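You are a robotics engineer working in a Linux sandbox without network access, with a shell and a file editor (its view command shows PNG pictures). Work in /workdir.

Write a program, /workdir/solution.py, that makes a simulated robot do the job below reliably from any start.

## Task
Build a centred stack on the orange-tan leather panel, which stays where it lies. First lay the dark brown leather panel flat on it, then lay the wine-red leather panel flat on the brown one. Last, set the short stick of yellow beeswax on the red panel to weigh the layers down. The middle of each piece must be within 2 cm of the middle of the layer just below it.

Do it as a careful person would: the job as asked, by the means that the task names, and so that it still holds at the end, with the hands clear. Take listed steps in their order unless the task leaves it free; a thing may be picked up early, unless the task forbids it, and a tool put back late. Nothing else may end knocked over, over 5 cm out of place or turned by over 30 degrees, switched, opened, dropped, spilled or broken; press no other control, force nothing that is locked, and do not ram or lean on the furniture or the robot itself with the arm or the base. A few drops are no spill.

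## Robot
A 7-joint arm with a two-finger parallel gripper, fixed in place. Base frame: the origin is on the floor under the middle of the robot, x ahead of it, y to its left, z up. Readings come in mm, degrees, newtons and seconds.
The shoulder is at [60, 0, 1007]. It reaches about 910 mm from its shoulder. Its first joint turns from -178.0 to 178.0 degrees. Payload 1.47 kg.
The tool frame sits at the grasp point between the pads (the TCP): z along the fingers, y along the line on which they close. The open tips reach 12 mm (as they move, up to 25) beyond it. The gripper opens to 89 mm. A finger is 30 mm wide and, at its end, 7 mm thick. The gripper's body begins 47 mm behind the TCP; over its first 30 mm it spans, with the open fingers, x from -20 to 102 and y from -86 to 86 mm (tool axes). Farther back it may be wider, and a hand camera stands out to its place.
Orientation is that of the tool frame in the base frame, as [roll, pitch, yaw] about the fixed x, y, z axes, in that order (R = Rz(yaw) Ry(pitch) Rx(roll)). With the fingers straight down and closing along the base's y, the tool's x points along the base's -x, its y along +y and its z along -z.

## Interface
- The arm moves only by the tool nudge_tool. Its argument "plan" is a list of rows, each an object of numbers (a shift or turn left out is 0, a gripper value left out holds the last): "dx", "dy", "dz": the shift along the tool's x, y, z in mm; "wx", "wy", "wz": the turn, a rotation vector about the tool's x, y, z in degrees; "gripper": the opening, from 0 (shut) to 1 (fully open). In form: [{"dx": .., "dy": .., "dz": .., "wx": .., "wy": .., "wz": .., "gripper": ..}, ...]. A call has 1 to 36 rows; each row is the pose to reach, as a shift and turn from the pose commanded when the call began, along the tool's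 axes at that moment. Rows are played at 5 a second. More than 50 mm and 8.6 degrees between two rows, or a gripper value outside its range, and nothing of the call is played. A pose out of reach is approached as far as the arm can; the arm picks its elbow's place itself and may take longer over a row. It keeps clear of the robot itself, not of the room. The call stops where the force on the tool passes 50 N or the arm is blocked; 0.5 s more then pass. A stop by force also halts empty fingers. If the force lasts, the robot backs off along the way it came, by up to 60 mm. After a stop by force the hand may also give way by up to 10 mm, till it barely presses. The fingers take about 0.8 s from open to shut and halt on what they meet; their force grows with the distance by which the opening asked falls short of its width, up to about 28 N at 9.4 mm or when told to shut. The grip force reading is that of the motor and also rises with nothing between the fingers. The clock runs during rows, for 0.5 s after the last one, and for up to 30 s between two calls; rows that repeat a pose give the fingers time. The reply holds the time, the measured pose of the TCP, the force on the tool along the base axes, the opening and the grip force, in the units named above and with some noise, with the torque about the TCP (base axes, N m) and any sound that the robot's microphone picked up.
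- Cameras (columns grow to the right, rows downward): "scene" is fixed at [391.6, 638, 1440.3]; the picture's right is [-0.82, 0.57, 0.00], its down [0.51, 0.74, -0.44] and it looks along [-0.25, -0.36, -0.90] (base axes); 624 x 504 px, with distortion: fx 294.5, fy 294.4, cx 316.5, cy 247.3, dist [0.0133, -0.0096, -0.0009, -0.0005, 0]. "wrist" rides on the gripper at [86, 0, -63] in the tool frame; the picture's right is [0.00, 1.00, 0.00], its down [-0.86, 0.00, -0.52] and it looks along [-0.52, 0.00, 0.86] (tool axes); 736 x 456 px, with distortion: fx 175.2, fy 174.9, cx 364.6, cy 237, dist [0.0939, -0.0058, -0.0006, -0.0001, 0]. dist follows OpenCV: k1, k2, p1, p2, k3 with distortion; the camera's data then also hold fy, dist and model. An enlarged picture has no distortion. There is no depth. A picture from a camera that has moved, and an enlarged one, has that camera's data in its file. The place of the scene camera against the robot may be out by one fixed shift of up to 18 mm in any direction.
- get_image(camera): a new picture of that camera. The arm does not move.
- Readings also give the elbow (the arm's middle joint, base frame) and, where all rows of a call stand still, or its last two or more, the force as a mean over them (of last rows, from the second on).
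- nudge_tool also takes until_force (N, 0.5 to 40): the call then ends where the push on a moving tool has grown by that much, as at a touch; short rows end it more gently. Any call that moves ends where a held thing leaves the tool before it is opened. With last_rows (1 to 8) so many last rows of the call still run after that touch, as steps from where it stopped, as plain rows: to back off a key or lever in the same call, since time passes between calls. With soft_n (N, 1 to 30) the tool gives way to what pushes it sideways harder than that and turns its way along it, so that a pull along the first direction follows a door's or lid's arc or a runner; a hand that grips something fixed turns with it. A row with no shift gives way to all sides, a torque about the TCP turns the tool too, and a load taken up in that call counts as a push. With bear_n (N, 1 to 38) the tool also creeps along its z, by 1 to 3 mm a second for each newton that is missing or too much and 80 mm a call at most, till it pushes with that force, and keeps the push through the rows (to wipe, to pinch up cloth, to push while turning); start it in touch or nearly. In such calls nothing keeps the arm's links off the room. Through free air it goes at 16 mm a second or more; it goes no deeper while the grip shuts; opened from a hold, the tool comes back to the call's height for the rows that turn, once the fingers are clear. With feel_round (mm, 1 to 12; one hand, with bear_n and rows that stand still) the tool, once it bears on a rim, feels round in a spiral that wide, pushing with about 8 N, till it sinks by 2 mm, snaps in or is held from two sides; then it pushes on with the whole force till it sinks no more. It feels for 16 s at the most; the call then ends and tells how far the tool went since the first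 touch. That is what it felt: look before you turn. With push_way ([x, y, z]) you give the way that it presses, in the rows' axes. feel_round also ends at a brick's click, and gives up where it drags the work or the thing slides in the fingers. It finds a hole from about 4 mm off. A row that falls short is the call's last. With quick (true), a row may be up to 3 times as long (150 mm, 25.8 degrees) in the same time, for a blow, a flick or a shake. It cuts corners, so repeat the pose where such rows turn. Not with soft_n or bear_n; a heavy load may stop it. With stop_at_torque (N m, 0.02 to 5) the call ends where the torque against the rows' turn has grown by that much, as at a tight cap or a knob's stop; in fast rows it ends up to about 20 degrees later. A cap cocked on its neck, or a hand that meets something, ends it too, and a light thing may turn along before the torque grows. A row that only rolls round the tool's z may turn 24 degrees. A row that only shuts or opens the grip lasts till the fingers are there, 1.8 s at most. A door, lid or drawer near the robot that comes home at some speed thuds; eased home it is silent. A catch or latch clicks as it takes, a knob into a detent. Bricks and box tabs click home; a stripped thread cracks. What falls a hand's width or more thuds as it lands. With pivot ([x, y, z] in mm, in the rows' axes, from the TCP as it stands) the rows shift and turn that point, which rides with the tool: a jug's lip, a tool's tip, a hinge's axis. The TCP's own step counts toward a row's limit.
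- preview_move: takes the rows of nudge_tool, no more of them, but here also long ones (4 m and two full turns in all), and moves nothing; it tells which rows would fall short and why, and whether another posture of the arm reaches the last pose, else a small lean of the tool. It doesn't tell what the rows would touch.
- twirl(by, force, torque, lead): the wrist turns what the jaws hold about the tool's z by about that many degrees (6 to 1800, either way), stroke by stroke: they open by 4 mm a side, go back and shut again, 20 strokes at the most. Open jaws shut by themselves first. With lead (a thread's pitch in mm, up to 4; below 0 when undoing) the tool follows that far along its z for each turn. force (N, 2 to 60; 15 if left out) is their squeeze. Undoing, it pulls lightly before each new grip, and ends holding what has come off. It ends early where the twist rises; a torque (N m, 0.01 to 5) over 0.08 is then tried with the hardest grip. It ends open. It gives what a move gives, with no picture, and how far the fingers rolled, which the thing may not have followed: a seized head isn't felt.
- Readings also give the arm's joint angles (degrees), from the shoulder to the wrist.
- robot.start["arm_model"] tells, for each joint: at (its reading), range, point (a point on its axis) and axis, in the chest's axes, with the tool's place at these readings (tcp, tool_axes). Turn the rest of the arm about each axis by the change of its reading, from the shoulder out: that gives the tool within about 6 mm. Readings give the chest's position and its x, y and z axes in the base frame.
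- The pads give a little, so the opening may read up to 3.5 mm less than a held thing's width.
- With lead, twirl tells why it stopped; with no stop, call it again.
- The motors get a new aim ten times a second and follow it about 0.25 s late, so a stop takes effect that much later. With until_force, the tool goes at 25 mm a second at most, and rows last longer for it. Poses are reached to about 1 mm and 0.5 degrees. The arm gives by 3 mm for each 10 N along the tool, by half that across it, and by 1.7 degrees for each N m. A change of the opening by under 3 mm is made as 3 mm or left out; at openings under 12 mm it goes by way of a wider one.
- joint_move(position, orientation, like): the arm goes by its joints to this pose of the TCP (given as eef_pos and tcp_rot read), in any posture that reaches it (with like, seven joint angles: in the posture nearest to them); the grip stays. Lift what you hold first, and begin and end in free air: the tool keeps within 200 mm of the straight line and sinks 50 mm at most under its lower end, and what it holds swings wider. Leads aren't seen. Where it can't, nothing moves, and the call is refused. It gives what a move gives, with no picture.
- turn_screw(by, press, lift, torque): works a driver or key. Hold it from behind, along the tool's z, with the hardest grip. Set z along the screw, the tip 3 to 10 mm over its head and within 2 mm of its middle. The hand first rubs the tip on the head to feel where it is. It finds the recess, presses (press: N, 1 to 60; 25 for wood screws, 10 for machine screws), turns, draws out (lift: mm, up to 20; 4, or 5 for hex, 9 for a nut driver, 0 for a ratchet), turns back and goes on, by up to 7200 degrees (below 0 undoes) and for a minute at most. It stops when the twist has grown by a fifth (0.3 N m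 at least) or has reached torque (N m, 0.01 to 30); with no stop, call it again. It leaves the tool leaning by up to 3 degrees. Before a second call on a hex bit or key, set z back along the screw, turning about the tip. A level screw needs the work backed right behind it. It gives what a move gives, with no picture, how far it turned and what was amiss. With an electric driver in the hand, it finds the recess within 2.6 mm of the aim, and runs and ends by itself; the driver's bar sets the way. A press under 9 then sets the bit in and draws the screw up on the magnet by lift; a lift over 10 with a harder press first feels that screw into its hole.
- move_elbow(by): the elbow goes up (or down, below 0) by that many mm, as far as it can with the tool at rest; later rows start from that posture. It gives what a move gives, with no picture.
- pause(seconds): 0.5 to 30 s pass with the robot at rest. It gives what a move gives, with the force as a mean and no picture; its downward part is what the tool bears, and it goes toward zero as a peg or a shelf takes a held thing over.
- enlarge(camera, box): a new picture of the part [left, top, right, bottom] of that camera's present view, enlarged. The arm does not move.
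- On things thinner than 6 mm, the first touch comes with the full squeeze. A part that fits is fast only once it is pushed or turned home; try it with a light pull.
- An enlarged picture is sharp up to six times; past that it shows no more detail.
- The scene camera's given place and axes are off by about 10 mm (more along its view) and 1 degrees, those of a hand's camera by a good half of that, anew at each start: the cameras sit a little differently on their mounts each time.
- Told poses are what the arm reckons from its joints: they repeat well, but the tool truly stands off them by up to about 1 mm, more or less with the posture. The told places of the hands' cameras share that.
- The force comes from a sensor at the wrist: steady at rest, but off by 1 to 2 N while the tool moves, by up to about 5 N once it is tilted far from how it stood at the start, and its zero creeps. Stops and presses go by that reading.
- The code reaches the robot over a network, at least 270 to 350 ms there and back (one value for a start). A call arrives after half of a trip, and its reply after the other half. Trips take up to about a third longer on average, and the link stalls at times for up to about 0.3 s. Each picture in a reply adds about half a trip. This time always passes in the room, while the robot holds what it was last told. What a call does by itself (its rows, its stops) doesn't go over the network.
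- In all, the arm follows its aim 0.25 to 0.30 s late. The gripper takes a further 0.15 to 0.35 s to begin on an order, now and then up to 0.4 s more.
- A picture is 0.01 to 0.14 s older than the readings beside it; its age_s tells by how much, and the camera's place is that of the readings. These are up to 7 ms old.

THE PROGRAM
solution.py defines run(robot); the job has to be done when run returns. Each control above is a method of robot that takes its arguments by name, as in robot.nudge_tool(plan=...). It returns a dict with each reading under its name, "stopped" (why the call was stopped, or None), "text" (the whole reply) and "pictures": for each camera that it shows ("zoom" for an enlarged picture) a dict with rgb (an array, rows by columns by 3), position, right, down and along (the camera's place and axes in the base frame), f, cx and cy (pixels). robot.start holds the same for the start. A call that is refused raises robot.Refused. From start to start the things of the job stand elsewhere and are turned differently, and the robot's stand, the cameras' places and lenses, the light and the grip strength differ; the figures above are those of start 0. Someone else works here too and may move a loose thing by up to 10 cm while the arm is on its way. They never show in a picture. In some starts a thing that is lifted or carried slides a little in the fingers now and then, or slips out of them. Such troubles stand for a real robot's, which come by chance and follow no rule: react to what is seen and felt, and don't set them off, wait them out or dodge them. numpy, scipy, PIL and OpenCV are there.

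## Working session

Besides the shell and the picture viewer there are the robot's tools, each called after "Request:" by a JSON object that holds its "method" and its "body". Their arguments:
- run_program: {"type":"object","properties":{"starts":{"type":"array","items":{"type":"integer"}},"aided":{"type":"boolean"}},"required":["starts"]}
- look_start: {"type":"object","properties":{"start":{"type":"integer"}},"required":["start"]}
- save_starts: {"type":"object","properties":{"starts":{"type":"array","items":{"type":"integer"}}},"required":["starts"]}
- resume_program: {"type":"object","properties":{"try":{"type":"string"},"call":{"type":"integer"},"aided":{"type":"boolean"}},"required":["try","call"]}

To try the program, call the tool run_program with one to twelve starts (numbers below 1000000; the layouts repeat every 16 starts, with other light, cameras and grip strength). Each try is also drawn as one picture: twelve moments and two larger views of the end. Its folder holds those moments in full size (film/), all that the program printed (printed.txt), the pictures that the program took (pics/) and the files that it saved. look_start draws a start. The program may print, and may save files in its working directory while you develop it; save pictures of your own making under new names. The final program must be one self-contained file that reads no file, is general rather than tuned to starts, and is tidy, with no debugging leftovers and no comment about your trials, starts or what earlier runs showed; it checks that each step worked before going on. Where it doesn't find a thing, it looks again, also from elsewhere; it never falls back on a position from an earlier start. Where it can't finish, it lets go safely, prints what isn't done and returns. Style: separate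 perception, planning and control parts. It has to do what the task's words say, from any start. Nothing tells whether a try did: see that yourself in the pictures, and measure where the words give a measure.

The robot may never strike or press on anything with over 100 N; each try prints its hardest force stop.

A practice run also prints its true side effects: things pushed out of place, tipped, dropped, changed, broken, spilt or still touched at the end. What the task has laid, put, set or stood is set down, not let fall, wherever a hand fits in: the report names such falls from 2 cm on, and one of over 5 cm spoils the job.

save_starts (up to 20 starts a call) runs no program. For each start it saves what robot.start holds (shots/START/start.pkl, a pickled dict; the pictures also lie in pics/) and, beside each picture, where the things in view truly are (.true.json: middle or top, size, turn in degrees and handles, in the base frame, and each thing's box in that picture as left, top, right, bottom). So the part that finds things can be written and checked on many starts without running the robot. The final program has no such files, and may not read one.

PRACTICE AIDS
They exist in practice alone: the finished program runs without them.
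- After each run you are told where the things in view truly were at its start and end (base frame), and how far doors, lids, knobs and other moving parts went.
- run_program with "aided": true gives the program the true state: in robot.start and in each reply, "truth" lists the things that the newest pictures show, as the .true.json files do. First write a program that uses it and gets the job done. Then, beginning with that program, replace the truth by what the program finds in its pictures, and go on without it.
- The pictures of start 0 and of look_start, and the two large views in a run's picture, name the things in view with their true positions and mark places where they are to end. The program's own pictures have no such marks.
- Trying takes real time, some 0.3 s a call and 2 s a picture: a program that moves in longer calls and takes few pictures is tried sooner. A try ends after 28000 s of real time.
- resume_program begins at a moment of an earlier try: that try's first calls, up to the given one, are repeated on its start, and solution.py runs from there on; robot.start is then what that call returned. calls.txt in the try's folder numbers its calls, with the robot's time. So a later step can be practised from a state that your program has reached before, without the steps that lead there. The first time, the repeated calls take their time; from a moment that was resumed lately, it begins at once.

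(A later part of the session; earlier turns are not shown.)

View /tmp/after_carry.png

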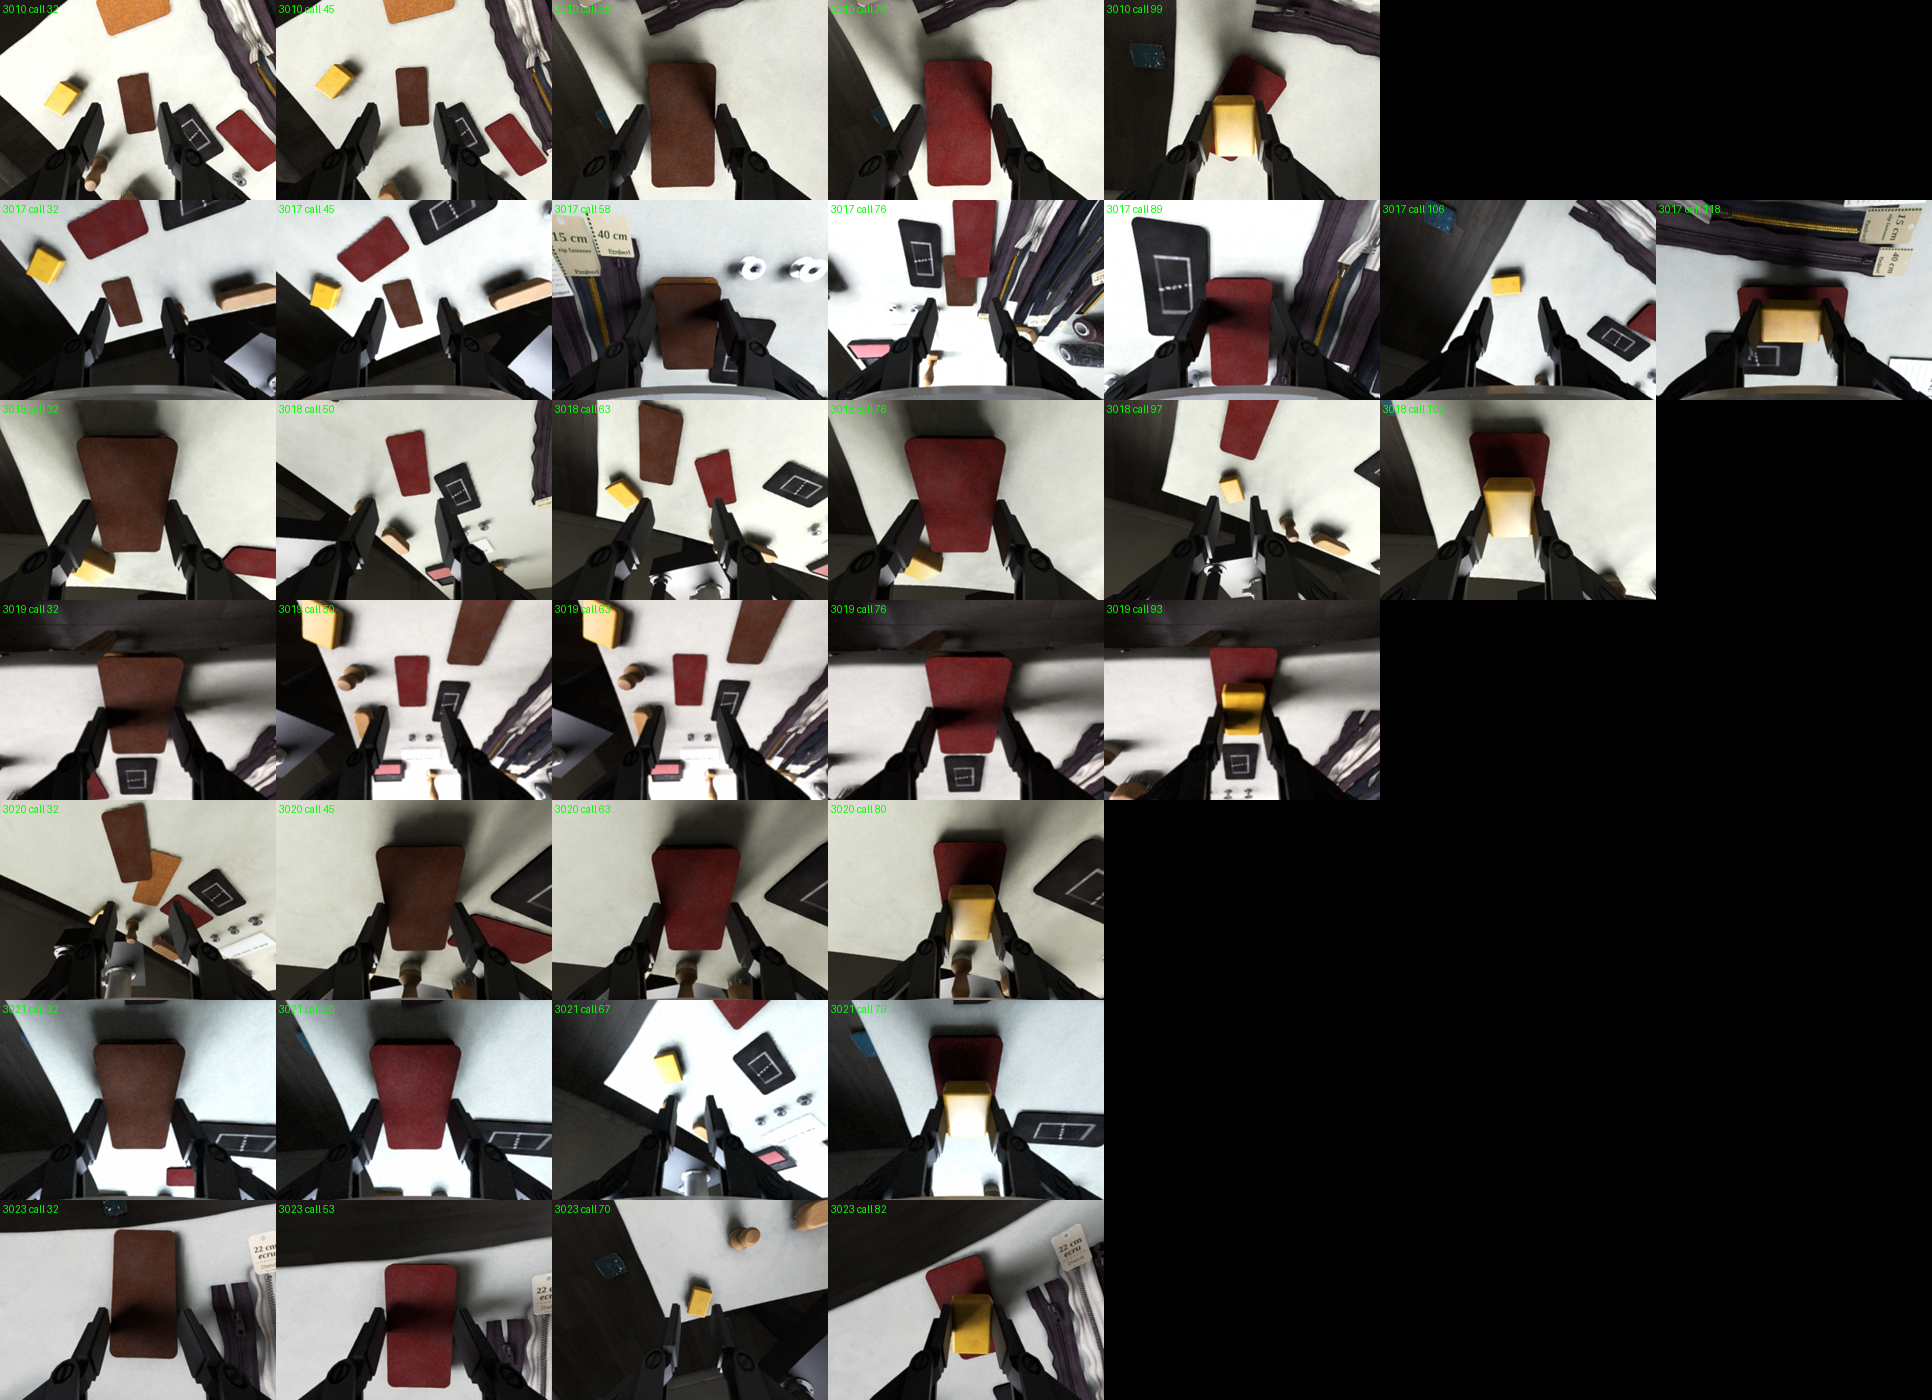

